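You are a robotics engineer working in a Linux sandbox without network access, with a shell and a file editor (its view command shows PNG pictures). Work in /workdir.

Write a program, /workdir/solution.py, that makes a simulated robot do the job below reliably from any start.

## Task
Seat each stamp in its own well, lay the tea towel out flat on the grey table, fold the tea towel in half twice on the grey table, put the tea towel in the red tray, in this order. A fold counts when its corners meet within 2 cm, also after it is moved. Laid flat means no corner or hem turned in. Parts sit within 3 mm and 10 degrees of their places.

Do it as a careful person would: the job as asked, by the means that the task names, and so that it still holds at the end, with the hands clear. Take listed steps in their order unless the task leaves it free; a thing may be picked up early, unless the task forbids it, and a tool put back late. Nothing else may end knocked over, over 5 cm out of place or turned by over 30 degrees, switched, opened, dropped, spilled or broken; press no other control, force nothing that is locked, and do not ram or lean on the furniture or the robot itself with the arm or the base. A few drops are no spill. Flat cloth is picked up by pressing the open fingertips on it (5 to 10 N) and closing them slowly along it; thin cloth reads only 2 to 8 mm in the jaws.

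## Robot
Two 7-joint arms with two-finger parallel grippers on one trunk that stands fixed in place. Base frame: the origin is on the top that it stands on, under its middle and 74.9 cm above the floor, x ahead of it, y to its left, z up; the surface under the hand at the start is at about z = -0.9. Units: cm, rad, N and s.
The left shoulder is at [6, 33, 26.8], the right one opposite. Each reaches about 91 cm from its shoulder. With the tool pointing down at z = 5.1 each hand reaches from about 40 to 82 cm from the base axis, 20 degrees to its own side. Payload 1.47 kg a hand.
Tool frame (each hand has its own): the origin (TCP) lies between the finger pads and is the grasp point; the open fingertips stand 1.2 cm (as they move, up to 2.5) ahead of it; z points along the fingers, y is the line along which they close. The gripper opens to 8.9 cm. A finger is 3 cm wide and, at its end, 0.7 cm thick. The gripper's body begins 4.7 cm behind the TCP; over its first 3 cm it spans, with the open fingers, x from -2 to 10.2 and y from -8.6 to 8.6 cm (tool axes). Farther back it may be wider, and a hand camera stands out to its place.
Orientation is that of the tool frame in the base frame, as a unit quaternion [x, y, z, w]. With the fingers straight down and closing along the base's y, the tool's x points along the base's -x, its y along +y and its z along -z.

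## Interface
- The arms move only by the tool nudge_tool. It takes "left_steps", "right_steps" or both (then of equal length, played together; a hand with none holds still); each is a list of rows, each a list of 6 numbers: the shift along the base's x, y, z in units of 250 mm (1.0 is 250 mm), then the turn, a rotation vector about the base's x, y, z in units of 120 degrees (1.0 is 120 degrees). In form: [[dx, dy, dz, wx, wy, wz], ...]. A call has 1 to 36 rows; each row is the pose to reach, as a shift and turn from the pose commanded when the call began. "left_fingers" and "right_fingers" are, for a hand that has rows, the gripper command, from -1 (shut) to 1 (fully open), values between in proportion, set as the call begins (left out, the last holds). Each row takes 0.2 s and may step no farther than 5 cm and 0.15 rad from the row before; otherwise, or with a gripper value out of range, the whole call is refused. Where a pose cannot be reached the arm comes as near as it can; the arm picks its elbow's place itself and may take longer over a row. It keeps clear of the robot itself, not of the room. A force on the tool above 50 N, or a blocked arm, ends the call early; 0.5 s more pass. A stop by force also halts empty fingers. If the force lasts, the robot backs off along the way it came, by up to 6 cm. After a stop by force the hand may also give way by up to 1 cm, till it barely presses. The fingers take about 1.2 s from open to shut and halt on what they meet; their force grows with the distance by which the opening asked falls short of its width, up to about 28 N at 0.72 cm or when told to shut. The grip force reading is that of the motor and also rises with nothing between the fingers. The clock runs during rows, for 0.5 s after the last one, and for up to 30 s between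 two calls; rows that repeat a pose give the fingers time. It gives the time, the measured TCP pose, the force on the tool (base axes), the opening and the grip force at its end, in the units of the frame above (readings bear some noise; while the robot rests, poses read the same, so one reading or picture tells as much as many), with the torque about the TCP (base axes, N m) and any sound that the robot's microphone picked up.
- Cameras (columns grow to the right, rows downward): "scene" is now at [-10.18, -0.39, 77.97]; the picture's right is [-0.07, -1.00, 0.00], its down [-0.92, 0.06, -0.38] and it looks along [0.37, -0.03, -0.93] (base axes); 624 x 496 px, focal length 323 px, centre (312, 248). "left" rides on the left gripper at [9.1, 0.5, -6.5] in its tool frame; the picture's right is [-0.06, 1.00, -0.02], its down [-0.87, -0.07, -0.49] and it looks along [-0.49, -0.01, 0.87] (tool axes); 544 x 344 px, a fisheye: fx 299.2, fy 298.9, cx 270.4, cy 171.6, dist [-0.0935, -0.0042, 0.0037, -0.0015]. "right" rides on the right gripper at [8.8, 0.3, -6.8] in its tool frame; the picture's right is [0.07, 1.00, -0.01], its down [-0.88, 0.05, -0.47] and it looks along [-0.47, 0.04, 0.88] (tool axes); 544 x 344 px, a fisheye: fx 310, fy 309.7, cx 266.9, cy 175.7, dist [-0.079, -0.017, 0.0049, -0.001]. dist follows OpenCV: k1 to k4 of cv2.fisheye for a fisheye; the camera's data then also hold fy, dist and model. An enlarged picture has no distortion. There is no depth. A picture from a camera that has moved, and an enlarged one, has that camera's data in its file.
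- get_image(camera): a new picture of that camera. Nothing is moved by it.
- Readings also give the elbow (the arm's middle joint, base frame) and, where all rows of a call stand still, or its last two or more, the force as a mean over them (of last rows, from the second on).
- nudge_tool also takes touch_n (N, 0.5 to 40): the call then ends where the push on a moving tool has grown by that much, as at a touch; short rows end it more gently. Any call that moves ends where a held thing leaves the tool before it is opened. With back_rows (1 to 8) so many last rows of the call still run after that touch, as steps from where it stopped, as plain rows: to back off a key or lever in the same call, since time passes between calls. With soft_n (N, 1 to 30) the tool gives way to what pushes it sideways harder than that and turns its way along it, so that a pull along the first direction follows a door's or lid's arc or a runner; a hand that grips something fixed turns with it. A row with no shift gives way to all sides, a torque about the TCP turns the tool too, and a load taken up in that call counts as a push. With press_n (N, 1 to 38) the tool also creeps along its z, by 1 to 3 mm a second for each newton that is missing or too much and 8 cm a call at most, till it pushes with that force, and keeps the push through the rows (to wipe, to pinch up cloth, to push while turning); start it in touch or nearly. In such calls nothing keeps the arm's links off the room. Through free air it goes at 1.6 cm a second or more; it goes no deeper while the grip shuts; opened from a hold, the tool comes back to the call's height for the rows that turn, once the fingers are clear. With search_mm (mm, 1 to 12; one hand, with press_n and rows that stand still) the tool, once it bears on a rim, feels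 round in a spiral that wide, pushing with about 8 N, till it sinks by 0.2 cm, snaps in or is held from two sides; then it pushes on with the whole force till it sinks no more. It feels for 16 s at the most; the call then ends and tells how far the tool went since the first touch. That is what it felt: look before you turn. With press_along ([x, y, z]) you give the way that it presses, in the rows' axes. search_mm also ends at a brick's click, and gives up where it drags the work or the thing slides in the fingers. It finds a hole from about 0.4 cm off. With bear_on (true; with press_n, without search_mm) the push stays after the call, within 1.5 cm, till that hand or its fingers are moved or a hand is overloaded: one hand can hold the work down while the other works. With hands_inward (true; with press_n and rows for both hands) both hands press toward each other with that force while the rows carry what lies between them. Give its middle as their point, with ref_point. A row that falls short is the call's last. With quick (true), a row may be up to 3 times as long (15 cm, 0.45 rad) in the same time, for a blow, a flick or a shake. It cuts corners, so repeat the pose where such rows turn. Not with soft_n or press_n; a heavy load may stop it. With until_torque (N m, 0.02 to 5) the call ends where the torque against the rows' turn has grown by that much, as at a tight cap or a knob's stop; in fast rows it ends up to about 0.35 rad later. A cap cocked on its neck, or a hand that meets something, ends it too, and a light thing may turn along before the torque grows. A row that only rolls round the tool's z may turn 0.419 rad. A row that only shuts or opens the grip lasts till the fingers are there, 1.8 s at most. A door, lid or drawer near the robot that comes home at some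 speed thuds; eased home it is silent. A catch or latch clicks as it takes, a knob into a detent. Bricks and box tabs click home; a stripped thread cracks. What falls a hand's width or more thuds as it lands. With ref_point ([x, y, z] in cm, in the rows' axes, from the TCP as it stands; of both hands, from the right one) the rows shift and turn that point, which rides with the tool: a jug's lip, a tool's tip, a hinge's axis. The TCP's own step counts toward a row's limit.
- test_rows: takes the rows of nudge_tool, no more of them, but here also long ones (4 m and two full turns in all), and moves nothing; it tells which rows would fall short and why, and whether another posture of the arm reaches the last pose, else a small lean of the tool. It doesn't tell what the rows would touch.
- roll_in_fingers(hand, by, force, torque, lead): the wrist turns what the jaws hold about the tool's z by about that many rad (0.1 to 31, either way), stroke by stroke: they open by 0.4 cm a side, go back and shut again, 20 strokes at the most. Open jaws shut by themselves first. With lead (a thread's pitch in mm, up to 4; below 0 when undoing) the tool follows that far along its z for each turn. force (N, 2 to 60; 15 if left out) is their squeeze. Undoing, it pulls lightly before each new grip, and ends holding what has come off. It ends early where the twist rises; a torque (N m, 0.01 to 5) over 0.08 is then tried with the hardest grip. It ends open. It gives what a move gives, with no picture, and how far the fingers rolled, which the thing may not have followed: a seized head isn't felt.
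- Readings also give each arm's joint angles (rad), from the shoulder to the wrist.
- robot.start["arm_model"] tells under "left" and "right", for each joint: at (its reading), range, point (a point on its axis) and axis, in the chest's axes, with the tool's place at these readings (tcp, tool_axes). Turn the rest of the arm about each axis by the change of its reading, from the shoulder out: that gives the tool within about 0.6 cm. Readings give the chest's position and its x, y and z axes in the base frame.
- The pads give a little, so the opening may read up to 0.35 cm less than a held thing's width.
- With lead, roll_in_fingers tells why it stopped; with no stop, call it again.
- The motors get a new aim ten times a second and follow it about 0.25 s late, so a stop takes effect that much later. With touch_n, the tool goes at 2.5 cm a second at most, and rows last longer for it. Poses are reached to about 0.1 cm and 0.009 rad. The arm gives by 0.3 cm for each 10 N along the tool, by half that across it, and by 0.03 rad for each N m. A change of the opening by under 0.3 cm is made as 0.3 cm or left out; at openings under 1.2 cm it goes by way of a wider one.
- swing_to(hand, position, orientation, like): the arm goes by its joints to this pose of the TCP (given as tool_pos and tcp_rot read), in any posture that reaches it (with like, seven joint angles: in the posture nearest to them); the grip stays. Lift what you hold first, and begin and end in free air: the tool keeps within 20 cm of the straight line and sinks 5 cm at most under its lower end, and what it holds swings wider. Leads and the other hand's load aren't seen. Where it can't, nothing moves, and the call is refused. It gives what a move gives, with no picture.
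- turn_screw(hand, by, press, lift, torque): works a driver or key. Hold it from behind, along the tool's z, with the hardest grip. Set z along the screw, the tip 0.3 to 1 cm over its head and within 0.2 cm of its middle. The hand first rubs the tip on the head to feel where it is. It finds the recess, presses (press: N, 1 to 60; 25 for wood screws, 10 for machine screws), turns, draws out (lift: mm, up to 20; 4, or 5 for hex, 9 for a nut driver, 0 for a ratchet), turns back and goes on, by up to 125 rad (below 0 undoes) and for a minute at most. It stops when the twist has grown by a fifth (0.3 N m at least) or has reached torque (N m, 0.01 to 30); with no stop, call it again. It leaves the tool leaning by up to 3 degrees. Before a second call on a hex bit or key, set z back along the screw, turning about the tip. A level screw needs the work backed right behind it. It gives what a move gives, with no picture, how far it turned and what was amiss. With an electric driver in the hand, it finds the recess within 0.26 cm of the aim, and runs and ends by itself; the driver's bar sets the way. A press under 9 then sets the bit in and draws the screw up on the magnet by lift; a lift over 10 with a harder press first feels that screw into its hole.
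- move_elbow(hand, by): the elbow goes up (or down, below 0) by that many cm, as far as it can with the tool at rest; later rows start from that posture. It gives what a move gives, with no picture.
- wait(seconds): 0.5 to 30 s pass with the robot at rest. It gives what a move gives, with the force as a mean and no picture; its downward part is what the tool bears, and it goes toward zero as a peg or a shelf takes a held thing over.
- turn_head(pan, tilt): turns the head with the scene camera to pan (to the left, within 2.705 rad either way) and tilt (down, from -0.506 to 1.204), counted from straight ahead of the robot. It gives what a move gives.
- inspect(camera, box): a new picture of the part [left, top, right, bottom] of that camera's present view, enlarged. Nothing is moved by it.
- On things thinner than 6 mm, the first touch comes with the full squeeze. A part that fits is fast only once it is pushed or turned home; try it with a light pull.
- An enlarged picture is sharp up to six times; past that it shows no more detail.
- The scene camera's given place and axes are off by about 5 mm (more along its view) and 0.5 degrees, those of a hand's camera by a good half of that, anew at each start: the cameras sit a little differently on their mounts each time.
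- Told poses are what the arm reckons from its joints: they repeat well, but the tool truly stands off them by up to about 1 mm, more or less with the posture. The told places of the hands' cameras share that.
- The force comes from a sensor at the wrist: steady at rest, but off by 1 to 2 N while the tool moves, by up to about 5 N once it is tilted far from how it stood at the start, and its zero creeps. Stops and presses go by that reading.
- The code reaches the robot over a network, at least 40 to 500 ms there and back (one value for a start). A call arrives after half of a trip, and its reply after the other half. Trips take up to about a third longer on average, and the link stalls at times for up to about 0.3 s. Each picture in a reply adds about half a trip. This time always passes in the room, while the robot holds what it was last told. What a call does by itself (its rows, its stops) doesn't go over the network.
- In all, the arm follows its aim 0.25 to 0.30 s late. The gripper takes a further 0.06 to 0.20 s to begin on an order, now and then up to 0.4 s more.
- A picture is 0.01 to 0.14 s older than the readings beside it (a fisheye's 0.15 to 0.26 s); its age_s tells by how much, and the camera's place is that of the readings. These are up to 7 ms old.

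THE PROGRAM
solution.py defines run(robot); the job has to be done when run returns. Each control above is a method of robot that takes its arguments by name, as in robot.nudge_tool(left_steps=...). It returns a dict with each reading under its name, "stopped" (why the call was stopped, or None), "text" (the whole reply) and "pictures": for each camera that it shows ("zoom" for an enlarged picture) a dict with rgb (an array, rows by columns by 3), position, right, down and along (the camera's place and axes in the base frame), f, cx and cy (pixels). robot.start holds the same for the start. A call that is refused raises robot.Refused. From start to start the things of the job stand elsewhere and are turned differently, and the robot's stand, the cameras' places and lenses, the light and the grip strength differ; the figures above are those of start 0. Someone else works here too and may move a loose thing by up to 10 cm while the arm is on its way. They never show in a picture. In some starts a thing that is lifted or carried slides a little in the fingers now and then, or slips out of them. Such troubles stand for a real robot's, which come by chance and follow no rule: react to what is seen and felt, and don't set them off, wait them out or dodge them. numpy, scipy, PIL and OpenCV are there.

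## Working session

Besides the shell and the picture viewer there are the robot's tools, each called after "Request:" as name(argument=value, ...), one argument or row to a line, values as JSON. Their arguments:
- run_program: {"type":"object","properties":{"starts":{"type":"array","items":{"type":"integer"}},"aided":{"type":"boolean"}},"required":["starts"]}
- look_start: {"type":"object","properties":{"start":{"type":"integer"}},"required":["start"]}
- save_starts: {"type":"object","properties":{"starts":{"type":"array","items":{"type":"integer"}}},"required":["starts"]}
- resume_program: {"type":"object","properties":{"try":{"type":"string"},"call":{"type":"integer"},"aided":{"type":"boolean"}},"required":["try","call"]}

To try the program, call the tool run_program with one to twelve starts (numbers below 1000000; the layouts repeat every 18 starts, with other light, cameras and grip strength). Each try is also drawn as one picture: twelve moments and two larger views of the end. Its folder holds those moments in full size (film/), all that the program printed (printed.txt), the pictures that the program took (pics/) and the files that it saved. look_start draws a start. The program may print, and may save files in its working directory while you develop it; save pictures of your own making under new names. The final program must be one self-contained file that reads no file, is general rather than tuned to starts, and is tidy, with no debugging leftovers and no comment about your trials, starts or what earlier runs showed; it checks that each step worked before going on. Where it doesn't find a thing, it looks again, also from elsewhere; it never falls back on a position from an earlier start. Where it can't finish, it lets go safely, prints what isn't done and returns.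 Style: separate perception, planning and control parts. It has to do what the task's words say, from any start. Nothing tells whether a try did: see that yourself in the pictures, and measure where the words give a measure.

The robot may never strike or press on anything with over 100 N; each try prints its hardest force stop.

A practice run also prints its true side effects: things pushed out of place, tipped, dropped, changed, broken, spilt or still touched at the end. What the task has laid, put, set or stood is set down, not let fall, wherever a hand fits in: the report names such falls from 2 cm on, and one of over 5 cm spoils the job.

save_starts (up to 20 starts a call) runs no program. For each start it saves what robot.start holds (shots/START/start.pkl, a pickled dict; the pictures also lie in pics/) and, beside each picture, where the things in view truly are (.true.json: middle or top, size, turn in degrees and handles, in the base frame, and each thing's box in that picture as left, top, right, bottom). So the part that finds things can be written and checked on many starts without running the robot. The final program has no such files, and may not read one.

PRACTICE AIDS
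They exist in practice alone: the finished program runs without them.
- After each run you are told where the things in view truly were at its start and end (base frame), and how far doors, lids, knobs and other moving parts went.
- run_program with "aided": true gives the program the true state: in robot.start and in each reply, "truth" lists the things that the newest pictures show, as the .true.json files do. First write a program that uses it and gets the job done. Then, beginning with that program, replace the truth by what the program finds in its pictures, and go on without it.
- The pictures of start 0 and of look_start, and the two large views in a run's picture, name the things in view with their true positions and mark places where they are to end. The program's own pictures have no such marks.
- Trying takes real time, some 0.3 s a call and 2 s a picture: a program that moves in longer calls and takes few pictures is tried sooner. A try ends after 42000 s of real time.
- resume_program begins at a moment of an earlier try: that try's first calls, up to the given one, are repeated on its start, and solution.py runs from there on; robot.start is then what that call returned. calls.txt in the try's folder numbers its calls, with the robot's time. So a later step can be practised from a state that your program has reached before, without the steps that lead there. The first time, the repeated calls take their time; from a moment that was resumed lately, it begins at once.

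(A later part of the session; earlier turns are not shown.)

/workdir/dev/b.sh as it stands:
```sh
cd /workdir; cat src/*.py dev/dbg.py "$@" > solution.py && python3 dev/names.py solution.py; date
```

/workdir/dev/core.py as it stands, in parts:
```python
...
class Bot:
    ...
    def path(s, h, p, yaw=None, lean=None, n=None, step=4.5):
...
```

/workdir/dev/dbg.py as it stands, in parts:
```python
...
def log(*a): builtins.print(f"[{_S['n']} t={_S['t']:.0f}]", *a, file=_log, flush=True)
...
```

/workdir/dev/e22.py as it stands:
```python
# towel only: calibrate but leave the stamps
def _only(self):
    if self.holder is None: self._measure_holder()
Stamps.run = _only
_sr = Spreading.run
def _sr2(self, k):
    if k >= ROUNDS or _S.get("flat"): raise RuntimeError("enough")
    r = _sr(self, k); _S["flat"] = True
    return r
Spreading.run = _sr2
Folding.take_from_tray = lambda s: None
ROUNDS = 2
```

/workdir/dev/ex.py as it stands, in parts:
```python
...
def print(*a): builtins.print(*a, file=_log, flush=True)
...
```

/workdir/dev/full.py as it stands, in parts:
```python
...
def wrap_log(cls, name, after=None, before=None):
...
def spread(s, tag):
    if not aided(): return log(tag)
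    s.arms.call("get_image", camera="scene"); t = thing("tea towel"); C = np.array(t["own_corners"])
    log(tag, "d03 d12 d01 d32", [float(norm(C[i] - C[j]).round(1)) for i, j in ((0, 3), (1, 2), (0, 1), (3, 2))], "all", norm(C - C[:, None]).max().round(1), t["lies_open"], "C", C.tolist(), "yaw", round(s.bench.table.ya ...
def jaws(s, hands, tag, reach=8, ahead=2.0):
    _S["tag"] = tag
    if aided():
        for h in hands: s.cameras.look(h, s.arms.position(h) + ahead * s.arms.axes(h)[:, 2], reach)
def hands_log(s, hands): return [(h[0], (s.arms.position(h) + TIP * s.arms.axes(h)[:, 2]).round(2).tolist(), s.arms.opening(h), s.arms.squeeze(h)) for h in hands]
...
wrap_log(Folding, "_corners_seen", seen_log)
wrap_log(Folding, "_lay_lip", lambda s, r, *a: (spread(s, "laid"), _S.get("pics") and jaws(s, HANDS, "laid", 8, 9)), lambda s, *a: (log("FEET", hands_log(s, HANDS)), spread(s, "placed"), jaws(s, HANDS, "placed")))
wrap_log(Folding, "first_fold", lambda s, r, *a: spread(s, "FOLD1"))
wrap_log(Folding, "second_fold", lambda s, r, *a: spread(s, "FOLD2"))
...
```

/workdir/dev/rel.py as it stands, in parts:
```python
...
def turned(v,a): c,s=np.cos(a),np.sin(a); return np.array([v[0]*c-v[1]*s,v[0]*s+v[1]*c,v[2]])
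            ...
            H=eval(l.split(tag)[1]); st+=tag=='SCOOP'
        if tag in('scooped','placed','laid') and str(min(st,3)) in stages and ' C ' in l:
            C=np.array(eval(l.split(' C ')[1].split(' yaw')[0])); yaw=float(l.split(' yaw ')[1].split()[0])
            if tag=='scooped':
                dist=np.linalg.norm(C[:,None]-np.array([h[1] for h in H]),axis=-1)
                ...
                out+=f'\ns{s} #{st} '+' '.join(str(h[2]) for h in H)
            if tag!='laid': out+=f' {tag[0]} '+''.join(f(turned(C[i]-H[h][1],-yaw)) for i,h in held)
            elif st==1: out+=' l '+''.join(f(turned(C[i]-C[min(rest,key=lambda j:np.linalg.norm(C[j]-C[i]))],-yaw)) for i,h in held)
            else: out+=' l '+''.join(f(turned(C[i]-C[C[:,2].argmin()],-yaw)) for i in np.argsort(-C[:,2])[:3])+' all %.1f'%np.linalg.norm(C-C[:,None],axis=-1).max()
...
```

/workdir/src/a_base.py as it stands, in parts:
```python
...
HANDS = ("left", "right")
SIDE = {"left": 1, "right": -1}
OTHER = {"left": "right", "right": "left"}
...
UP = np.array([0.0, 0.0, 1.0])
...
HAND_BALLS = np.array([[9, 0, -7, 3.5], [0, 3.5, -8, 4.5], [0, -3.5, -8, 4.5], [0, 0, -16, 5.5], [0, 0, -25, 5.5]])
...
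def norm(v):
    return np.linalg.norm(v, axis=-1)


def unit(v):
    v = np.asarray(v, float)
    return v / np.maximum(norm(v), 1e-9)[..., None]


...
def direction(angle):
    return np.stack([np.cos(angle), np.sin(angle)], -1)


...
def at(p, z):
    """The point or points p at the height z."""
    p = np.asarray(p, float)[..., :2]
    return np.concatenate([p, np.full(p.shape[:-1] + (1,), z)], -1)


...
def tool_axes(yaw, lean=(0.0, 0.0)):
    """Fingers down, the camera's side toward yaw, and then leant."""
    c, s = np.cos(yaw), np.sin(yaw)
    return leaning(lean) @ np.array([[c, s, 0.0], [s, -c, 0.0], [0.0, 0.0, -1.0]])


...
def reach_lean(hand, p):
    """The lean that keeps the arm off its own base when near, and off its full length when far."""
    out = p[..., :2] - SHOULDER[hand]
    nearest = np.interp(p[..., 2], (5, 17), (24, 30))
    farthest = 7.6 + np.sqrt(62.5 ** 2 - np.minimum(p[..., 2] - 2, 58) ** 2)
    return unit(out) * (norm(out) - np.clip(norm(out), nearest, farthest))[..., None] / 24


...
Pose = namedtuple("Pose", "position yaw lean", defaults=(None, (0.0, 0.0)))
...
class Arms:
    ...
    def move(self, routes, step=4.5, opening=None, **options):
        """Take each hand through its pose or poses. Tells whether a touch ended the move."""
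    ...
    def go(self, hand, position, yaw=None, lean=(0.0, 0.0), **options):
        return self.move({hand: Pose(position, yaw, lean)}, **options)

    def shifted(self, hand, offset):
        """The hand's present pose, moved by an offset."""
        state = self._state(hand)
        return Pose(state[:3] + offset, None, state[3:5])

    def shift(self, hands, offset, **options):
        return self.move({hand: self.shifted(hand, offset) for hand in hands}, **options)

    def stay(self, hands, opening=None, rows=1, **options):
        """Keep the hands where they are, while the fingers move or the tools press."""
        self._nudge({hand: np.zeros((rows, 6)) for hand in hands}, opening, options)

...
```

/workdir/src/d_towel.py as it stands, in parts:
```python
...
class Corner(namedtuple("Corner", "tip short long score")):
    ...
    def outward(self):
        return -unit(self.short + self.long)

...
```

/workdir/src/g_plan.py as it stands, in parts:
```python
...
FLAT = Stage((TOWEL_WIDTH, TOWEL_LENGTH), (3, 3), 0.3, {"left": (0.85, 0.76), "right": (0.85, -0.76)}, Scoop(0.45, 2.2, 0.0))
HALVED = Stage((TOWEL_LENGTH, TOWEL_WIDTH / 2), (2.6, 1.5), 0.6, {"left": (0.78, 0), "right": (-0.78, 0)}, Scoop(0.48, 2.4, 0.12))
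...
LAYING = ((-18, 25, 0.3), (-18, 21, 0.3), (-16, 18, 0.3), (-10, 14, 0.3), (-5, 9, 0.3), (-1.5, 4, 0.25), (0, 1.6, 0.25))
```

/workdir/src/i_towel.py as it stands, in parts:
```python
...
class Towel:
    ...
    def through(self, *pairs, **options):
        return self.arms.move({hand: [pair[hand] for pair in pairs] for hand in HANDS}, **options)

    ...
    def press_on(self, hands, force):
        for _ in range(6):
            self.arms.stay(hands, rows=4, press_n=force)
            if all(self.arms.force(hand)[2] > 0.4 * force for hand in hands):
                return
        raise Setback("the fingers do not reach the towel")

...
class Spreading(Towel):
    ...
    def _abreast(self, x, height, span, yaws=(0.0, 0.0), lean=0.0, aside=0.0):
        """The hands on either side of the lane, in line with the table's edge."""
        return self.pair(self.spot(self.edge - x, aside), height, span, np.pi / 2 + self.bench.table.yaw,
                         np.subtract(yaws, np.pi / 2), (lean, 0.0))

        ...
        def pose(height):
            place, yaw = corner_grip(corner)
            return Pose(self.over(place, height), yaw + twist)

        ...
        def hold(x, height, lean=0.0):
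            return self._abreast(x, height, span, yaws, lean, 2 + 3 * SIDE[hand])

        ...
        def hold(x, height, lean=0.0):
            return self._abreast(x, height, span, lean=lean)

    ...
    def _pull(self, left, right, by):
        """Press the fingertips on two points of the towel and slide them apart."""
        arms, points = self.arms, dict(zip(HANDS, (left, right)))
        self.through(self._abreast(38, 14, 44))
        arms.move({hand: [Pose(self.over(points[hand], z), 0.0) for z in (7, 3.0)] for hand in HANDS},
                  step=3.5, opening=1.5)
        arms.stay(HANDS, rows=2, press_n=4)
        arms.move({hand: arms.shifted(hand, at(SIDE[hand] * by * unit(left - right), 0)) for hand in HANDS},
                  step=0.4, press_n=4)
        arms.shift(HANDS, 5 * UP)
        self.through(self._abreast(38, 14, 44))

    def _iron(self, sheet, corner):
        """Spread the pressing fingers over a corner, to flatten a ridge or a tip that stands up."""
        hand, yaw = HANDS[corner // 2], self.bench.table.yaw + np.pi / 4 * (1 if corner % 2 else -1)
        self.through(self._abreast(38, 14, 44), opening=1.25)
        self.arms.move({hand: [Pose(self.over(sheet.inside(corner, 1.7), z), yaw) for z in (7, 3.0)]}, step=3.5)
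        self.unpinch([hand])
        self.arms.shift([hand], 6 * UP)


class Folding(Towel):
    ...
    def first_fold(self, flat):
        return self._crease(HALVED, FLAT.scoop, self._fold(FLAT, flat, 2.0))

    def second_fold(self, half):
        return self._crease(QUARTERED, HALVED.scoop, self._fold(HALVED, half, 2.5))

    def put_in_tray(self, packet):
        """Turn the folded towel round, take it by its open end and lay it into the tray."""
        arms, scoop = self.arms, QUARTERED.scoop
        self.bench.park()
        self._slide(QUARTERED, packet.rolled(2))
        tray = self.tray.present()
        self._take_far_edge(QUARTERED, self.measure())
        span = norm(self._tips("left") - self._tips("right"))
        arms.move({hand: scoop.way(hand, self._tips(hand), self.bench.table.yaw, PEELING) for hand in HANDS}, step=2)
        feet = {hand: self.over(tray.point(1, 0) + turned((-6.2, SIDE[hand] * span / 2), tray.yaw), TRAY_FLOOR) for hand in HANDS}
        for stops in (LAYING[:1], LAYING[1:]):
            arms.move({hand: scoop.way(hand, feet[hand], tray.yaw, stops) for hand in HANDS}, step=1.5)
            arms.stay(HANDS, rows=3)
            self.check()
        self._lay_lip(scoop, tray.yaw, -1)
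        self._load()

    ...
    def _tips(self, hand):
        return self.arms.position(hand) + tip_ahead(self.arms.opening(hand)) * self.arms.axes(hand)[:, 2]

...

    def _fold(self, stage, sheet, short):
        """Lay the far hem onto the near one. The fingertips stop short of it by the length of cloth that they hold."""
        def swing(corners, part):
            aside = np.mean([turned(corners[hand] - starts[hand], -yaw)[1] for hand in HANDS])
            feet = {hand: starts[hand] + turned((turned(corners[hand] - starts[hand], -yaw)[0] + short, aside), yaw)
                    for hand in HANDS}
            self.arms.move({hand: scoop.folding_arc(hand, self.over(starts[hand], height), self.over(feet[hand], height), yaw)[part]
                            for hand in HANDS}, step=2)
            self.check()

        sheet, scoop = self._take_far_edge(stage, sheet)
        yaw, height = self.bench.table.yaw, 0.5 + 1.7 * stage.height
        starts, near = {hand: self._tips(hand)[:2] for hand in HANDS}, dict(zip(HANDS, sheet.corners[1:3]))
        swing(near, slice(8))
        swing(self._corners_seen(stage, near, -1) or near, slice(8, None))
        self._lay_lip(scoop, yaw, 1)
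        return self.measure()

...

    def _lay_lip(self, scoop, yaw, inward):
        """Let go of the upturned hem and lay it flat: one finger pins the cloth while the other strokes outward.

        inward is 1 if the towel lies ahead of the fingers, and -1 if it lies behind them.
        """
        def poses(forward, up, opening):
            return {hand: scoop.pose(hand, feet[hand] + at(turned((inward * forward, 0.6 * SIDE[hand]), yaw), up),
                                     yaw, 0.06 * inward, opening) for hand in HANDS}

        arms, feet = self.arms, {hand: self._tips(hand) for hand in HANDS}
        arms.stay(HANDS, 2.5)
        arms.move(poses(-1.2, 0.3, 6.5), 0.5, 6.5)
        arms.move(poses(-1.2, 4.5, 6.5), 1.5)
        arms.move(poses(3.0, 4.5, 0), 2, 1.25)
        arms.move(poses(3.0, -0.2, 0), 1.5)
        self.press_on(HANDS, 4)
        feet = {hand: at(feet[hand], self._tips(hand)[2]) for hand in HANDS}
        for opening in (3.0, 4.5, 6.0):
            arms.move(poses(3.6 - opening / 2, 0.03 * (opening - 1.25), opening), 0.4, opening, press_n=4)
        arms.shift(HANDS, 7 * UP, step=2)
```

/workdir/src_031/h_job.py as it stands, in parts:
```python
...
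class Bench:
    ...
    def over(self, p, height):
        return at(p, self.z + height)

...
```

View /workdir/out/m.png

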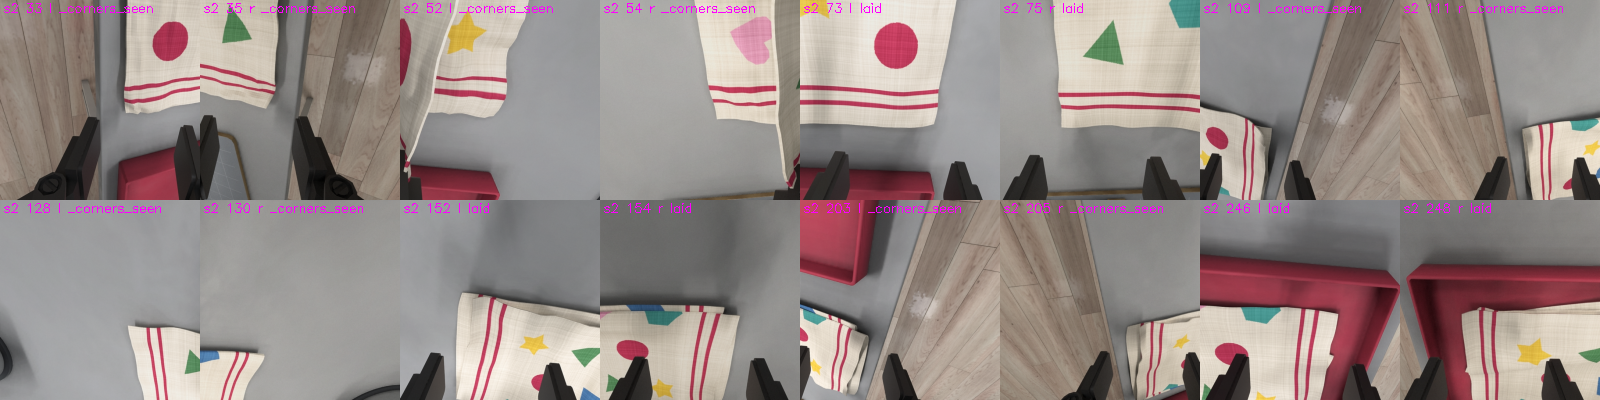

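```bash
cd /workdir; python3 - <<'E'
p='src/i_towel.py'; s=open(p).read()
a=s.index('    def _lay_lip(self')
s=s[:a]+'''    def _release(self, scoop, yaw, inward, lean=0.0):
        """Open wide enough for the upturned hem to fall flat. inward is 1 if the towel lies ahead, or else -1."""
        feet = {hand: self._tips(hand) for hand in HANDS}
        self.arms.stay(HANDS, 2.5)
        for up, step in ((0.3, 0.5), (4.5, 1.5)):
            self.arms.move({hand: scoop.pose(hand, feet[hand] + at(-1.2 * inward * direction(yaw), up), yaw, lean, 6.5)
                            for hand in HANDS}, step, 6.5)
        return feet

    def _lay_lip(self, scoop, yaw, feet):
        """One finger pins the cloth while the other strokes outward."""
        def poses(forward, up, opening):
            return {hand: scoop.pose(hand, feet[hand] + at(turned((forward, 0.3 * SIDE[hand]), yaw), up), yaw, 0.08, opening)
                    for hand in HANDS}

        arms = self.arms
        arms.move(poses(3.0, 4.5, 0), 2, 1.25)
        arms.move(poses(3.0, -0.2, 0), 1.5)
        self.press_on(HANDS, 4)
        feet = {hand: at(feet[hand], self._tips(hand)[2]) for hand in HANDS}
        for opening in (3.0, 4.5, 6.0):
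            arms.move(poses(3.6 - opening / 2, 0.04 * (opening - 1.25), opening), 0.4, opening, press_n=4)
        arms.shift(HANDS, 7 * UP, step=2)
'''
s=s.replace("self._lay_lip(scoop, yaw, 1)","self._lay_lip(scoop, yaw, self._release(scoop, yaw, 1))")
s=s.replace("self._lay_lip(scoop, tray.yaw, -1)","self._release(scoop, tray.yaw, -1, LAYING[-1][2])")
s=s.replace("self._fold(FLAT, flat, 2.0)","self._fold(FLAT, flat, 2.2, HANDS)").replace("self._fold(HALVED, half, 2.5)",'self._fold(HALVED, half, 2.5, ["left"])')
s=s.replace("def _fold(self, stage, sheet, short):","def _fold(self, stage, sheet, short, guides):").replace("-yaw)[1] for hand in HANDS])","-yaw)[1] for hand in guides])")
s=s.replace('''        """Lay the far hem onto the near one. The fingertips stop short of it by the length of cloth that they hold."""''','''        """Lay the far hem onto the near one, in line with the corners that the guiding hands see.

        The fingertips stop short of the near hem by the length of cloth that they hold.
        """''')
# pulls: turn the cameras away from each other
a=s.index('        arms, points = self.arms, dict(zip(HANDS, (left, right)))'); b=s.index('        arms.stay(HANDS, rows=2, press_n=4)')
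s=s[:a]+'''        arms, points = self.arms, dict(zip(HANDS, (left, right)))
        yaws = {hand: 1.3 * SIDE[hand] * (points[hand][0] < points[OTHER[hand]][0] and abs(left[1] - right[1]) < 20)
                for hand in HANDS}
        self.through(self._abreast(38, 14, 44, list(yaws.values())))
        arms.move({hand: [Pose(self.over(points[hand], z), yaws[hand]) for z in (7, 3.0)] for hand in HANDS},
                  step=3.5, opening=1.5)
'''+s[b:]
s=s.replace('''        arms.shift(HANDS, 5 * UP)
        self.through(self._abreast(38, 14, 44))''','''        arms.shift(HANDS, 5 * UP)
        self.through(self._abreast(38, 14, 44, list(yaws.values())))''')
open(p,'w').write(s)
p='dev/full.py'; s=open(p).read()
a=s.index('wrap_log(Folding, "_lay_lip"'); b=s.index('wrap_log(Folding, "first_fold"')
s=s[:a]+'''wrap_log(Folding, "_release", lambda s, r, *a: (spread(s, "released"), jaws(s, HANDS, "released", 8, 7)), lambda s, *a: (log("FEET", hands_log(s, HANDS)), spread(s, "placed"), jaws(s, HANDS, "placed")))
if hasattr(Folding, "_lay_lip"): wrap_log(Folding, "_lay_lip", lambda s, r, *a: spread(s, "laid"))
'''+s[b:]
open(p,'w').write(s)
p='dev/rel.py'; s=open(p).read()
s=s.replace("if tag in('scooped','placed','laid')","if tag in('scooped','released','laid','FOLD1','FOLD2','HOME')").replace("if tag!='laid':","if tag=='scooped':").replace("out+=' l '+","out+=f' {tag[0]} '+")
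s=s.replace("and ' C ' in l:","and ' C ' in l and st:")
open(p,'w').write(s)
E
python3 - <<'E'
import sys; sys.path.insert(0,'/workdir/dev')
import os; os.chdir('/workdir')
from lib import *
def gap(P):
    B=[np.array(p.position)+HAND_BALLS[:,:3]@tool_axes(p.yaw,reach_lean(h,np.array(p.position,float))).T for h,p in zip(HANDS,P)]
    return (norm(B[0][:,None]-B[1][None])-HAND_BALLS[:,3:]-HAND_BALLS[:,3]).min()
for L,R,ys in (((25.8,18),(42.6,21),(1.3,0)),((25.8,22),(42.6,22),(1.3,0)),((46,-21),(29,-18),(0,-1.3))):
    g=[gap([Pose(np.r_[(1-t)*np.array((38,22*SIDE[h]))+t*np.array(q),14-7*t],y) for h,q,y in zip(HANDS,(L,R),ys)]) for t in np.linspace(0,1,6)]
    print(np.round(g,1))
E
sh dev/b.sh dev/full.py dev/e22.py
```

```text
[30.7 21.2 12.   4.2  1.3  4.4]
[30.7 21.8 13.2  5.8  1.7  3.7]
[30.7 21.2 12.   4.3  1.4  4.6]
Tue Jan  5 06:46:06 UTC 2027
```

```bash
cd /workdir && python3 - <<'E'
p='src/i_towel.py'; s=open(p).read()
a=s.index('        arms, points = self.arms, dict(zip(HANDS, (left, right)))'); b=s.index('    def _iron(self')
s=s[:a]+'''        arms, points, aside = self.arms, dict(zip(HANDS, (left, right))), self._abreast(38, 14, 44)
        near, far = sorted(HANDS, key=lambda hand: points[hand][0])
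        yaws = {near: 1.3 * SIDE[near] * (abs(left[1] - right[1]) < 20), far: 0.0}
        self.through(aside, opening=1.5)
        for hand in (near, far):
            arms.go(hand, self.over(points[hand], 7), yaws[hand])
        arms.move({hand: Pose(self.over(points[hand], 3.0), yaws[hand]) for hand in HANDS}, step=3)
        arms.stay(HANDS, rows=2, press_n=4)
        arms.move({hand: arms.shifted(hand, at(SIDE[hand] * by * unit(left - right), 0)) for hand in HANDS},
                  step=0.4, press_n=4)
        for hand in (far, near):
            arms.move({hand: [arms.shifted(hand, 5 * UP), aside[hand]]})

'''+s[b:]
open(p,'w').write(s)
E
sh dev/b.sh dev/full.py dev/e22.py
```

```text
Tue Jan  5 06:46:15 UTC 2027
```

Request:
run_program(
  starts=[0,1,3,5,8,9,10,12,14,15,16,17],
  aided=true,
)

```text
start 0: the program ran to its end; ended at 641 s after 391 calls; force stops 0; side effects: none; picture: runs/037_start0/film.png
truly, at the start (base frame, cm): yellow star stamp middle [43.3, -37.0, 1.5], turned -107.0 degrees; green triangle stamp middle [55.4, -27.8, 0.9], turned 21.0 degrees; red round stamp middle [46.7, -48.6, 1.5], turned -44.0 degrees; blue square stamp middle [51.2, -38.5, 1.5], turned 173.0 degrees; teal hexagon stamp middle [43.4, -27.2, 1.2], turned -131.0 degrees; pink heart stamp middle [43.1, -43.0, 1.5], turned -142.0 degrees; tea towel middle [33.8, -5.0, 1.4], its own corners [[20.1, -6.8, -0.8], [34.8, -9.8, -0.8], [43.3, 0.2, -0.8], [29.3, -6.7, 5.5]], 21% lying open; grey table top [21.6, -2.6, -0.9], turned -93.0 degrees; red tray top [43.3, 22.5, -0.5], turned -76.0 degrees; grey project board middle [39.6, -37.8, -0.4], turned 75.0 degrees; wooden stamp holder middle [33.4, -36.2, 0.4], turned 75.0 degrees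; red tray middle [43.3, 22.5, 0.6], turned 104.0 degrees
truly, at the end (base frame, cm): yellow star stamp middle [43.3, -37.0, 1.5], turned -107.0 degrees; green triangle stamp middle [55.4, -27.8, 0.9], turned 21.0 degrees; red round stamp middle [46.7, -48.6, 1.5], turned -44.0 degrees; blue square stamp middle [51.2, -38.5, 1.5], turned 173.0 degrees; teal hexagon stamp middle [43.4, -27.2, 1.2], turned -131.0 degrees; pink heart stamp middle [43.1, -43.0, 1.5], turned -142.0 degrees; tea towel middle [44.2, 21.6, 0.2], its own corners [[56.4, 19.0, 0.2], [54.8, 18.0, -0.4], [54.5, 17.5, -0.3], [56.4, 19.5, -0.1]], 26% lying open; grey table top [21.6, -2.6, -0.9], turned -93.0 degrees; red tray top [43.3, 23.0, -0.5], turned -76.0 degrees; red tray middle [43.3, 23.0, 0.6], turned 104.0 degrees; grey project board middle [39.6, -37.8, -0.4], turned 75.0 degrees; wooden stamp holder middle [33.4, -36.2, 0.4], turned 75.0 degrees
All steps are done.

start 1: the program ran to its end; ended at 494 s after 308 calls; force stops 0; side effects: gift tray was pushed out of place; picture: runs/037_start1/film.png
truly, at the start (base frame, cm): yellow star stamp middle [42.1, -38.3, 2.0], turned 102.0 degrees; green triangle stamp middle [56.6, -28.7, 1.4], turned -71.0 degrees; red round stamp middle [44.3, -45.3, 2.0], turned 54.0 degrees; blue square stamp middle [47.6, -29.3, 2.0], turned 0.0 degrees; teal hexagon stamp middle [41.4, -30.6, 2.0], turned 18.0 degrees; pink heart stamp middle [54.4, -41.9, 2.0], turned 113.0 degrees; tea towel middle [36.3, 5.9, 1.3], its own corners [[22.9, 2.3, -0.5], [39.0, 1.6, -0.5], [46.1, 12.9, -0.5], [31.4, 5.8, 3.9]], 23% lying open; grey table top [19.7, -2.9, -0.6], turned -90.0 degrees; red tray top [38.5, 32.2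, -0.2], turned -90.0 degrees; wooden stamp holder middle [32.7, -39.7, 1.1], turned 102.0 degrees; grey project board middle [39.2, -38.3, -0.1], turned 102.0 degrees; red tray middle [38.5, 32.2, 0.8], turned 90.0 degrees
truly, at the end (base frame, cm): yellow star stamp middle [42.1, -38.3, 2.0], turned 102.0 degrees; green triangle stamp middle [56.6, -28.7, 1.4], turned -71.0 degrees; red round stamp middle [44.3, -45.3, 2.0], turned 54.0 degrees; blue square stamp middle [47.6, -29.3, 2.0], turned 0.0 degrees; teal hexagon stamp middle [41.4, -30.6, 2.0], turned 18.0 degrees; pink heart stamp middle [54.4, -41.9, 2.0], turned 113.0 degrees; tea towel middle [29.1, 1.8, -0.2], its own corners [[18.6, 10.1, -0.3], [19.2, 8.1, -0.5], [19.7, 8.6, -0.4], [18.5, 10.4, -0.5]], 27% lying open; grey table top [19.7, -2.9, -0.6], turned -90.0 degrees; red tray top [43.5, 40.4, -0.2], turned -90.0 degrees; red tray middle [43.5, 40.4, 0.8], turned 90.0 degrees; grey project board middle [39.2, -38.3, -0.1], turned 102.0 degrees; wooden stamp holder middle [32.7, -39.7, 1.1], turned 102.0 degrees
Starting over with the towel: the towel's corners do not meet.

start 3: the program ran to its end; ended at 609 s after 375 calls; force stops 0; side effects: gift tray was pushed out of place; picture: runs/037_start3/film.png
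truly, at the start (base frame, cm): yellow star stamp middle [42.0, -31.4, 2.3], turned 24.0 degrees; green triangle stamp middle [45.5, -36.9, 2.3], turned -91.0 degrees; red round stamp middle [42.4, -50.4, 2.0], turned -88.0 degrees; blue square stamp middle [41.7, -42.7, 2.3], turned 169.0 degrees; teal hexagon stamp middle [51.8, -30.4, 2.3], turned -17.0 degrees; pink heart stamp middle [49.0, -47.4, 2.3], turned 177.0 degrees; tea towel middle [38.0, -3.7, 1.7], its own corners [[25.7, -9.8, -0.1], [41.3, -8.3, -0.1], [44.9, 5.1, -0.1], [31.4, 1.8, 0.3]], 26% lying open; grey table top [17.4, -5.0, -0.2], turned -89.0 degrees; red tray top [36.5, 29.9, 0.2], turned -86.0 degrees; grey project board middle [38.0, -38.6, 0.3], turned 89.0 degrees; wooden stamp holder middle [31.7, -38.5, 1.3], turned 89.0 degrees; red tray middle [36.5, 29.9, 1.3], turned 94.0 degrees
truly, at the end (base frame, cm): yellow star stamp middle [42.0, -31.4, 2.3], turned 24.0 degrees; green triangle stamp middle [45.5, -36.9, 2.3], turned -91.0 degrees; red round stamp middle [42.4, -50.4, 2.0], turned -88.0 degrees; blue square stamp middle [41.7, -42.7, 2.3], turned 169.0 degrees; teal hexagon stamp middle [51.8, -30.4, 2.3], turned -17.0 degrees; pink heart stamp middle [49.0, -47.4, 2.3], turned 177.0 degrees; tea towel middle [45.0, -1.0, 0.4], its own corners [[56.0, -9.0, 0.6], [55.2, -6.6, -0.1], [55.5, -6.6, 0.1], [55.9, -8.4, -0.1]], 27% lying open; grey table top [17.4, -5.0, -0.2], turned -89.0 degrees; red tray top [40.8, 23.7, 0.2], turned -89.0 degrees; red tray middle [40.8, 23.7, 1.3], turned 91.0 degrees; grey project board middle [38.0, -38.6, 0.3], turned 89.0 degrees; wooden stamp holder middle [31.7, -38.5, 1.3], turned 89.0 degrees; dauber middle [42.8, 68.6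, 2.5], turned -89.0 degrees
Starting over with the towel: the towel's corners do not meet.

start 5: the program ran to its end; ended at 779 s after 512 calls; force stops 0; side effects: none; picture: runs/037_start5/film.png
truly, at the start (base frame, cm): yellow star stamp middle [42.9, -33.9, 1.7], turned 98.0 degrees; green triangle stamp middle [46.4, -44.1, 1.7], turned -27.0 degrees; red round stamp middle [44.5, -38.9, 1.7], turned 155.0 degrees; blue square stamp middle [51.3, -44.1, 1.7], turned 30.0 degrees; teal hexagon stamp middle [52.2, -35.2, 1.7], turned 96.0 degrees; pink heart stamp middle [54.3, -46.7, 1.7], turned -57.0 degrees; tea towel middle [31.9, -6.5, 0.9], its own corners [[17.9, -12.1, -0.9], [33.5, -11.4, -0.8], [42.2, 0.8, -0.9], [24.5, -0.9, -0.7]], 26% lying open; grey table top [18.4, -6.3, -0.9], turned -90.0 degrees; red tray top [38.6, 23.5, -0.5], turned -103.0 degrees; wooden stamp holder middle [31.3, -43.0, 0.8], turned 105.0 degrees; grey project board middle [38.4, -41.1, -0.4], turned 105.0 degrees; red tray middle [38.6, 23.5, 0.6], turned 77.0 degrees
truly, at the end (base frame, cm): yellow star stamp middle [42.9, -33.9, 1.7], turned 98.0 degrees; green triangle stamp middle [46.4, -44.1, 1.7], turned -27.0 degrees; red round stamp middle [44.5, -38.9, 1.7], turned 155.0 degrees; blue square stamp middle [51.3, -44.1, 1.7], turned 30.0 degrees; teal hexagon stamp middle [52.2, -35.2, 1.7], turned 96.0 degrees; pink heart stamp middle [54.3, -46.7, 1.7], turned -57.0 degrees; tea towel middle [39.3, 22.3, 0.3], its own corners [[47.2, 15.2, -0.4], [49.1, 14.2, -0.4], [49.4, 14.5, 0.1], [47.5, 15.9, -0.5]], 24% lying open; grey table top [18.4, -6.3, -0.9], turned -90.0 degrees; red tray top [38.5, 23.5, -0.5],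 turned -103.0 degrees; red tray middle [38.5, 23.5, 0.6], turned 77.0 degrees; grey project board middle [38.4, -41.1, -0.4], turned 105.0 degrees; wooden stamp holder middle [31.3, -43.0, 0.8], turned 105.0 degrees; dauber middle [44.9, 66.9, 1.7], turned -90.0 degrees
Starting over with the towel: a corner or a hem is turned in.
All steps are done.

start 8: the program ran to its end; ended at 211 s after 136 calls; force stops 0; side effects: gift tray was pushed out of place; picture: runs/037_start8/film.png
truly, at the start (base frame, cm): yellow star stamp middle [42.7, -35.4, 2.4], turned 15.0 degrees; green triangle stamp middle [50.7, -36.9, 2.4], turned -59.0 degrees; red round stamp middle [40.7, -50.2, 2.4], turned 71.0 degrees; blue square stamp middle [52.8, -48.7, 2.4], turned -66.0 degrees; teal hexagon stamp middle [52.9, -41.2, 2.4], turned -31.0 degrees; pink heart stamp middle [42.9, -42.4, 2.4], turned 65.0 degrees; tea towel middle [35.5, -10.5, 1.9], its own corners [[22.3, -14.1, -0.1], [34.6, -16.2, 0.0], [44.3, -2.9, -0.1], [31.0, -3.8, 0.0]], 21% lying open; grey table top [21.2, -6.4, -0.2], turned -93.0 degrees; red tray top [42.2, 23.5, 0.2], turned -103.0 degrees; wooden stamp holder middle [32.5, -41.5, 1.5], turned 87.0 degrees; grey project board middle [39.6, -41.9, 0.3], turned 87.0 degrees; red tray middle [42.2, 23.5, 1.2], turned 77.0 degrees
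truly, at the end (base frame, cm): yellow star stamp middle [42.7, -35.4, 2.4], turned 15.0 degrees; green triangle stamp middle [50.7, -36.9, 2.4], turned -59.0 degrees; red round stamp middle [40.7, -50.2, 2.4], turned 71.0 degrees; blue square stamp middle [52.8, -48.7, 2.4], turned -66.0 degrees; teal hexagon stamp middle [52.9, -41.2, 2.4], turned -31.0 degrees; pink heart stamp middle [42.9, -42.4, 2.4], turned 65.0 degrees; tea towel middle [45.0, 7.8, 1.6], its own corners [[40.6, 13.0, -0.1], [56.5, 18.1, 2.0], [53.3, 13.3, 0.0], [32.3, -1.9, 1.0]], 34% lying open; grey table top [21.2, -6.4, -0.2], turned -93.0 degrees; red tray top [46.9, 40.5, 0.2], turned -93.0 degrees; red tray middle [46.9, 40.5, 1.2], turned 87.0 degrees; grey project board middle [39.6, -41.9, 0.3], turned 87.0 degrees; wooden stamp holder middle [32.5, -41.5, 1.5], turned 87.0 degrees; dauber middle [52.4, 64.9, 2.5], turned -93.0 degrees
Starting over with the towel: no long hem was found.
Starting over with the towel: no corner was free.

start 9: the program ran to its end; ended at 747 s after 376 calls; force stops 0; side effects: gift tray was pushed out of place; picture: runs/037_start9/film.png
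truly, at the start (base frame, cm): yellow star stamp middle [48.2, -24.7, 2.1], turned 135.0 degrees; green triangle stamp middle [41.2, -26.3, 2.1], turned -85.0 degrees; red round stamp middle [41.3, -38.6, 2.1], turned -21.0 degrees; blue square stamp middle [48.0, -33.7, 2.1], turned 98.0 degrees; teal hexagon stamp middle [44.2, -20.2, 1.9], turned 154.0 degrees; pink heart stamp middle [51.8, -38.6, 2.1], turned 177.0 degrees; tea towel middle [40.8, 6.3, 1.6], its own corners [[27.7, 0.5, -0.3], [43.6, 2.3, -0.3], [49.1, 14.1, -0.3], [34.0, 6.7, 1.8]], 21% lying open; grey table top [19.3, 3.1, -0.4], turned -90.0 degrees; red tray top [42.4, 31.9, 0.0], turned -87.0 degrees; grey project board middle [38.2, -31.7, 0.2], turned 92.0 degrees; wooden stamp holder middle [31.3, -31.9, 1.0], turned 92.0 degrees; red tray middle [42.4, 31.9, 1.1], turned 93.0 degrees
truly, at the end (base frame, cm): yellow star stamp middle [48.2, -24.7, 2.1], turned 135.0 degrees; green triangle stamp middle [41.2, -26.3, 2.1], turned -85.0 degrees; red round stamp middle [41.3, -38.6, 2.1], turned -21.0 degrees; blue square stamp middle [48.0, -33.7, 2.1], turned 98.0 degrees; teal hexagon stamp middle [44.2, -20.2, 1.9], turned 154.0 degrees; pink heart stamp middle [51.8, -38.6, 2.1], turned 177.0 degrees; tea towel middle [36.2, 0.6, 0.0], its own corners [[15.4, 9.1, -0.2], [57.6, 7.9, 1.1], [57.3, 7.7, -0.3], [15.3, 8.2, -0.3]], 49% lying open; grey table top [19.3, 3.1, -0.4], turned -90.0 degrees; red tray top [42.6, 44.3, 0.0], turned -90.0 degrees; grey project board middle [38.2, -31.7, 0.2], turned 92.0 degrees; wooden stamp holder middle [31.3, -31.9, 1.0], turned 92.0 degrees; red tray middle [42.6, 44.3, 1.1], turned 90.0 degrees
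Starting over with the towel: a corner or a hem is turned in.
Starting over with the towel: the towel's corners do not meet.

start 10: the program ran to its end; ended at 1007 s after 503 calls; force stops 0; side effects: none; picture: runs/037_start10/film.png
truly, at the start (base frame, cm): yellow star stamp middle [60.6, -44.5, 1.6], turned 72.0 degrees; green triangle stamp middle [60.0, -30.2, 1.6], turned -23.0 degrees; red round stamp middle [51.4, -46.2, 1.6], turned -124.0 degrees; blue square stamp middle [57.8, -39.1, 1.6], turned -34.0 degrees; teal hexagon stamp middle [52.4, -29.2, 1.6], turned -177.0 degrees; pink heart stamp middle [49.3, -36.0, 1.6], turned 121.0 degrees; tea towel middle [38.3, -5.8, 1.1], its own corners [[25.5, -11.7, -0.7], [41.1, -10.2, -0.7], [46.4, 2.0, -0.7], [30.9, -7.3, 2.4]], 23% lying open; grey table top [23.0, -2.7, -0.8], turned -86.0 degrees; red tray top [43.1, 31.4, -0.4], turned -85.0 degrees; wooden stamp holder middle [38.4, -35.7, 0.4], turned 86.0 degrees; grey project board middle [45.7, -36.2, -0.3], turned 86.0 degrees
truly, at the end (base frame, cm): yellow star stamp middle [60.6, -44.5, 1.6], turned 72.0 degrees; green triangle stamp middle [60.0, -30.2, 1.6], turned -23.0 degrees; red round stamp middle [51.4, -46.2, 1.6], turned -124.0 degrees; blue square stamp middle [57.8, -39.1, 1.6], turned -34.0 degrees; teal hexagon stamp middle [52.4, -29.2, 1.6], turned -177.0 degrees; pink heart stamp middle [49.3, -36.0, 1.6], turned 121.0 degrees; tea towel middle [44.9, 32.5, 0.7], its own corners [[54.7, 26.4, -0.3], [55.7, 24.7, -0.3], [55.1, 23.7, 1.2], [49.5, 39.8, -0.2]], 27% lying open; grey table top [23.0, -2.7, -0.8], turned -86.0 degrees; red tray top [42.9, 31.5, -0.4], turned -85.0 degrees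; red tray middle [42.9, 31.5, 0.8], turned 95.0 degrees; grey project board middle [45.7, -36.2, -0.3], turned 86.0 degrees; wooden stamp holder middle [38.4, -35.7, 0.4], turned 86.0 degrees
Starting over with the towel: a corner or a hem is turned in.
All steps are done.

start 12: the program ran to its end; ended at 637 s after 399 calls; force stops 0; side effects: none; picture: runs/037_start12/film.png
truly, at the start (base frame, cm): yellow star stamp middle [43.6, -39.9, 1.9], turned -104.0 degrees; green triangle stamp middle [41.3, -45.0, 1.9], turned 110.0 degrees; red round stamp middle [52.2, -32.1, 1.9], turned -37.0 degrees; blue square stamp middle [44.5, -32.2, 1.9], turned -144.0 degrees; teal hexagon stamp middle [42.1, -25.1, 1.4], turned -91.0 degrees; pink heart stamp middle [52.1, -46.2, 1.9], turned -150.0 degrees; tea towel middle [32.8, -1.4, 1.5], its own corners [[19.0, -5.0, -0.4], [34.6, -5.8, -0.4], [42.3, 4.7, -0.4], [25.2, -0.3, 3.3]], 21% lying open; grey table top [19.5, -2.0, -0.5], turned -89.0 degrees; red tray top [38.7, 29.9, -0.1], turned -80.0 degrees; wooden stamp holder middle [32.7, -37.2, 0.7], turned 90.0 degrees; grey project board middle [39.7, -37.2, 0.0], turned 90.0 degrees; red tray middle [38.7, 29.9, 1.0], turned 100.0 degrees
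truly, at the end (base frame, cm): yellow star stamp middle [43.6, -39.9, 1.9], turned -104.0 degrees; green triangle stamp middle [41.3, -45.0, 1.9], turned 110.0 degrees; red round stamp middle [52.2, -32.1, 1.9], turned -37.0 degrees; blue square stamp middle [44.5, -32.2, 1.9], turned -144.0 degrees; teal hexagon stamp middle [42.1, -25.1, 1.4], turned -91.0 degrees; pink heart stamp middle [52.1, -46.2, 1.9], turned -150.0 degrees; tea towel middle [39.7, 31.3, 0.5], its own corners [[51.1, 24.5, 0.1], [50.5, 26.8, 0.0], [50.2, 27.1, 0.1], [51.6, 25.1, 0.0]], 27% lying open; grey table top [19.5, -2.0, -0.5], turned -89.0 degrees; red tray top [38.7, 30.5, -0.1], turned -80.0 degrees; red tray middle [38.7, 30.5, 1.0], turned 100.0 degrees; grey project board middle [39.7, -37.2, 0.0], turned 90.0 degrees; wooden stamp holder middle [32.7, -37.2, 0.7], turned 90.0 degrees
All steps are done.

start 14: the program ran to its end; ended at 499 s after 304 calls; force stops 0; side effects: gift tray was pushed out of place; picture: runs/037_start14/film.png
truly, at the start (base frame, cm): yellow star stamp middle [52.0, -43.4, 1.9], turned 55.0 degrees; green triangle stamp middle [57.9, -30.7, 1.6], turned -86.0 degrees; red round stamp middle [47.4, -36.3, 1.9], turned 131.0 degrees; blue square stamp middle [44.8, -45.6, 1.9], turned 125.0 degrees; teal hexagon stamp middle [44.6, -25.6, 1.6], turned -101.0 degrees; pink heart stamp middle [59.1, -43.7, 1.3], turned -51.0 degrees; tea towel middle [37.9, -5.7, 1.8], its own corners [[24.2, -10.5, -0.4], [37.0, -12.1, -0.4], [45.7, 2.8, -0.4], [30.7, -5.2, 2.7]], 21% lying open; grey table top [20.7, -3.6, -0.5], turned -87.0 degrees; red tray top [42.4, 28.7, -0.1], turned -81.0 degrees; wooden stamp holder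 middle [35.5, -37.3, 0.8], turned 93.0 degrees; grey project board middle [42.2, -36.9, 0.0], turned 93.0 degrees; red tray middle [42.4, 28.7, 1.0], turned 99.0 degrees
truly, at the end (base frame, cm): yellow star stamp middle [52.0, -43.4, 1.9], turned 55.0 degrees; green triangle stamp middle [57.9, -30.7, 1.6], turned -86.0 degrees; red round stamp middle [47.4, -36.3, 1.9], turned 131.0 degrees; blue square stamp middle [44.8, -45.6, 1.9], turned 125.0 degrees; teal hexagon stamp middle [44.6, -25.6, 1.6], turned -101.0 degrees; pink heart stamp middle [59.1, -43.7, 1.3], turned -51.0 degrees; tea towel middle [28.9, 1.0, 0.0], its own corners [[18.6, 9.7, -0.2], [19.4, 6.3, -0.4], [19.9, 8.4, -0.4], [18.3, 9.9, -0.4]], 27% lying open; grey table top [20.7, -3.6, -0.5], turned -87.0 degrees; red tray top [41.0, 38.9, -0.1], turned -86.0 degrees; grey project board middle [42.2, -36.9, 0.0], turned 93.0 degrees; red tray middle [41.0, 38.9, 1.0], turned 94.0 degrees; wooden stamp holder middle [35.5, -37.3, 0.8], turned 93.0 degrees
Starting over with the towel: the towel's corners do not meet.

start 15: the program ran to its end; ended at 626 s after 393 calls; force stops 0; side effects: none; picture: runs/037_start15/film.png
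truly, at the start (base frame, cm): yellow star stamp middle [46.9, -37.9, 1.7], turned -151.0 degrees; green triangle stamp middle [38.2, -45.7, 1.7], turned 178.0 degrees; red round stamp middle [47.9, -31.8, 1.7], turned 8.0 degrees; blue square stamp middle [53.9, -25.6, 1.1], turned 77.0 degrees; teal hexagon stamp middle [41.2, -42.7, 1.7], turned 38.0 degrees; pink heart stamp middle [48.6, -45.3, 1.7], turned 43.0 degrees; tea towel middle [38.5, -3.6, 1.1], its own corners [[25.8, -8.2, -0.7], [42.1, -8.1, -0.7], [46.7, 4.8, -0.7], [31.6, 3.5, -0.5]], 24% lying open; grey table top [18.8, 0.0, -0.8], turned -91.0 degrees; red tray top [43.5, 27.6, -0.4], turned -90.0 degrees; wooden stamp holder middle [31.9, -34.7, 0.5], turned 83.0 degrees; grey project board middle [38.6, -35.6, -0.3], turned 83.0 degrees
truly, at the end (base frame, cm): yellow star stamp middle [46.9, -37.9, 1.7], turned -151.0 degrees; green triangle stamp middle [38.2, -45.7, 1.7], turned 178.0 degrees; red round stamp middle [47.9, -31.8, 1.7], turned 8.0 degrees; blue square stamp middle [53.9, -25.6, 1.1], turned 77.0 degrees; teal hexagon stamp middle [41.2, -42.7, 1.7], turned 38.0 degrees; pink heart stamp middle [48.6, -45.3, 1.7], turned 43.0 degrees; tea towel middle [43.3, 26.9, 0.4], its own corners [[55.0, 21.4, 0.6], [53.6, 23.1, -0.3], [52.6, 22.6, -0.2], [54.7, 22.0, 0.0]], 24% lying open; grey table top [18.8, 0.0, -0.8], turned -91.0 degrees; red tray top [43.5, 28.0, -0.4], turned -90.0 degrees; red tray middle [43.5, 28.0, 0.8], turned 90.0 degrees; grey project board middle [38.6, -35.6, -0.3], turned 83.0 degrees; wooden stamp holder middle [31.9, -34.7, 0.5], turned 83.0 degrees
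All steps are done.

start 16: the program ran to its end; ended at 301 s after 164 calls; force stops 0; side effects: gift tray was pushed out of place; picture: runs/037_start16/film.png
truly, at the start (base frame, cm): yellow star stamp middle [46.1, -41.1, 2.3], turned 118.0 degrees; green triangle stamp middle [42.7, -36.0, 2.3], turned 154.0 degrees; red round stamp middle [52.4, -43.7, 2.3], turned -18.0 degrees; blue square stamp middle [56.5, -40.3, 2.3], turned 103.0 degrees; teal hexagon stamp middle [49.7, -26.3, 2.3], turned -96.0 degrees; pink heart stamp middle [41.1, -28.1, 2.3], turned 161.0 degrees; tea towel middle [34.6, -4.0, 1.9], its own corners [[21.7, -10.0, -0.1], [37.7, -8.3, -0.1], [43.3, 2.9, -0.1], [28.1, -4.6, 3.3]], 22% lying open; grey table top [19.1, -4.5, -0.2], turned -87.0 degrees; red tray top [38.0, 28.6, 0.2], turned -90.0 degrees; wooden stamp holder middle [33.4, -39.8, 1.1], turned 109.0 degrees; grey project board middle [40.1, -37.6, 0.3], turned 109.0 degrees; red tray middle [38.0, 28.6, 1.3], turned 90.0 degrees
truly, at the end (base frame, cm): yellow star stamp middle [46.1, -41.1, 2.3], turned 118.0 degrees; green triangle stamp middle [42.7, -36.0, 2.3], turned 154.0 degrees; red round stamp middle [52.4, -43.7, 2.3], turned -18.0 degrees; blue square stamp middle [56.5, -40.3, 2.3], turned 103.0 degrees; teal hexagon stamp middle [49.7, -26.3, 2.3], turned -96.0 degrees; pink heart stamp middle [41.1, -28.1, 2.3], turned 161.0 degrees; tea towel middle [48.5, 8.6, 0.3], its own corners [[53.8, -17.3, 0.5], [36.6, 15.7, 1.4], [50.5, 27.0, 1.2], [38.7, 1.5, -0.1]], 44% lying open; grey table top [19.1, -4.5, -0.2], turned -87.0 degrees; red tray top [39.5, 43.0, 0.2], turned -87.0 degrees; grey project board middle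 [40.1, -37.6, 0.3], turned 109.0 degrees; red tray middle [39.5, 43.0, 1.3], turned 93.0 degrees; wooden stamp holder middle [33.4, -39.8, 1.1], turned 109.0 degrees
Starting over with the towel: no long hem was found.
Starting over with the towel: no long hem was found.

start 17: the program ran to its end; ended at 651 s after 376 calls; force stops 2, the hardest at 61 N; side effects: gift tray was pushed out of place; tea towel is still touched; picture: runs/037_start17/film.png
truly, at the start (base frame, cm): yellow star stamp middle [39.5, -33.1, 2.3], turned 146.0 degrees; green triangle stamp middle [44.7, -28.4, 2.3], turned 178.0 degrees; red round stamp middle [40.1, -41.2, 2.3], turned -111.0 degrees; blue square stamp middle [46.7, -32.9, 2.3], turned 48.0 degrees; teal hexagon stamp middle [39.5, -26.8, 2.3], turned -6.0 degrees; pink heart stamp middle [47.8, -41.5, 2.3], turned 1.0 degrees; tea towel middle [33.4, -1.1, 1.8], its own corners [[19.2, -5.0, 0.0], [35.4, -5.3, 0.0], [43.9, 4.4, 0.0], [29.3, 3.8, 6.0]], 22% lying open; grey table top [18.1, 1.3, -0.1], turned -90.0 degrees; red tray top [36.9, 32.5, 0.3], turned -92.0 degrees; wooden stamp holder middle [30.3, -33.6, 1.2], turned 95.0 degrees; grey project board middle [36.8, -33.0, 0.4], turned 95.0 degrees
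truly, at the end (base frame, cm): yellow star stamp middle [39.5, -33.1, 2.3], turned 146.0 degrees; green triangle stamp middle [44.7, -28.4, 2.3], turned 178.0 degrees; red round stamp middle [40.1, -41.2, 2.3], turned -111.0 degrees; blue square stamp middle [46.7, -32.9, 2.3], turned 48.0 degrees; teal hexagon stamp middle [39.5, -26.8, 2.3], turned -6.0 degrees; pink heart stamp middle [47.8, -41.5, 2.3], turned 1.0 degrees; tea towel middle [46.4, -0.8, 0.2], its own corners [[57.7, -7.7, 0.2], [56.3, -6.5, 0.0], [55.5, -7.0, 0.0], [58.5, -7.7, 0.1]], 28% lying open; grey table top [18.1, 1.3, -0.1], turned -90.0 degrees; red tray top [40.9, 24.1, 0.3], turned -90.0 degrees; red tray middle [40.9, 24.1, 1.4], turned 90.0 degrees; grey project board middle [36.8, -33.0, 0.4], turned 95.0 degrees; wooden stamp holder middle [30.3, -33.6, 1.2], turned 95.0 degrees
Starting over with the towel: the fingers do not reach the towel.
```

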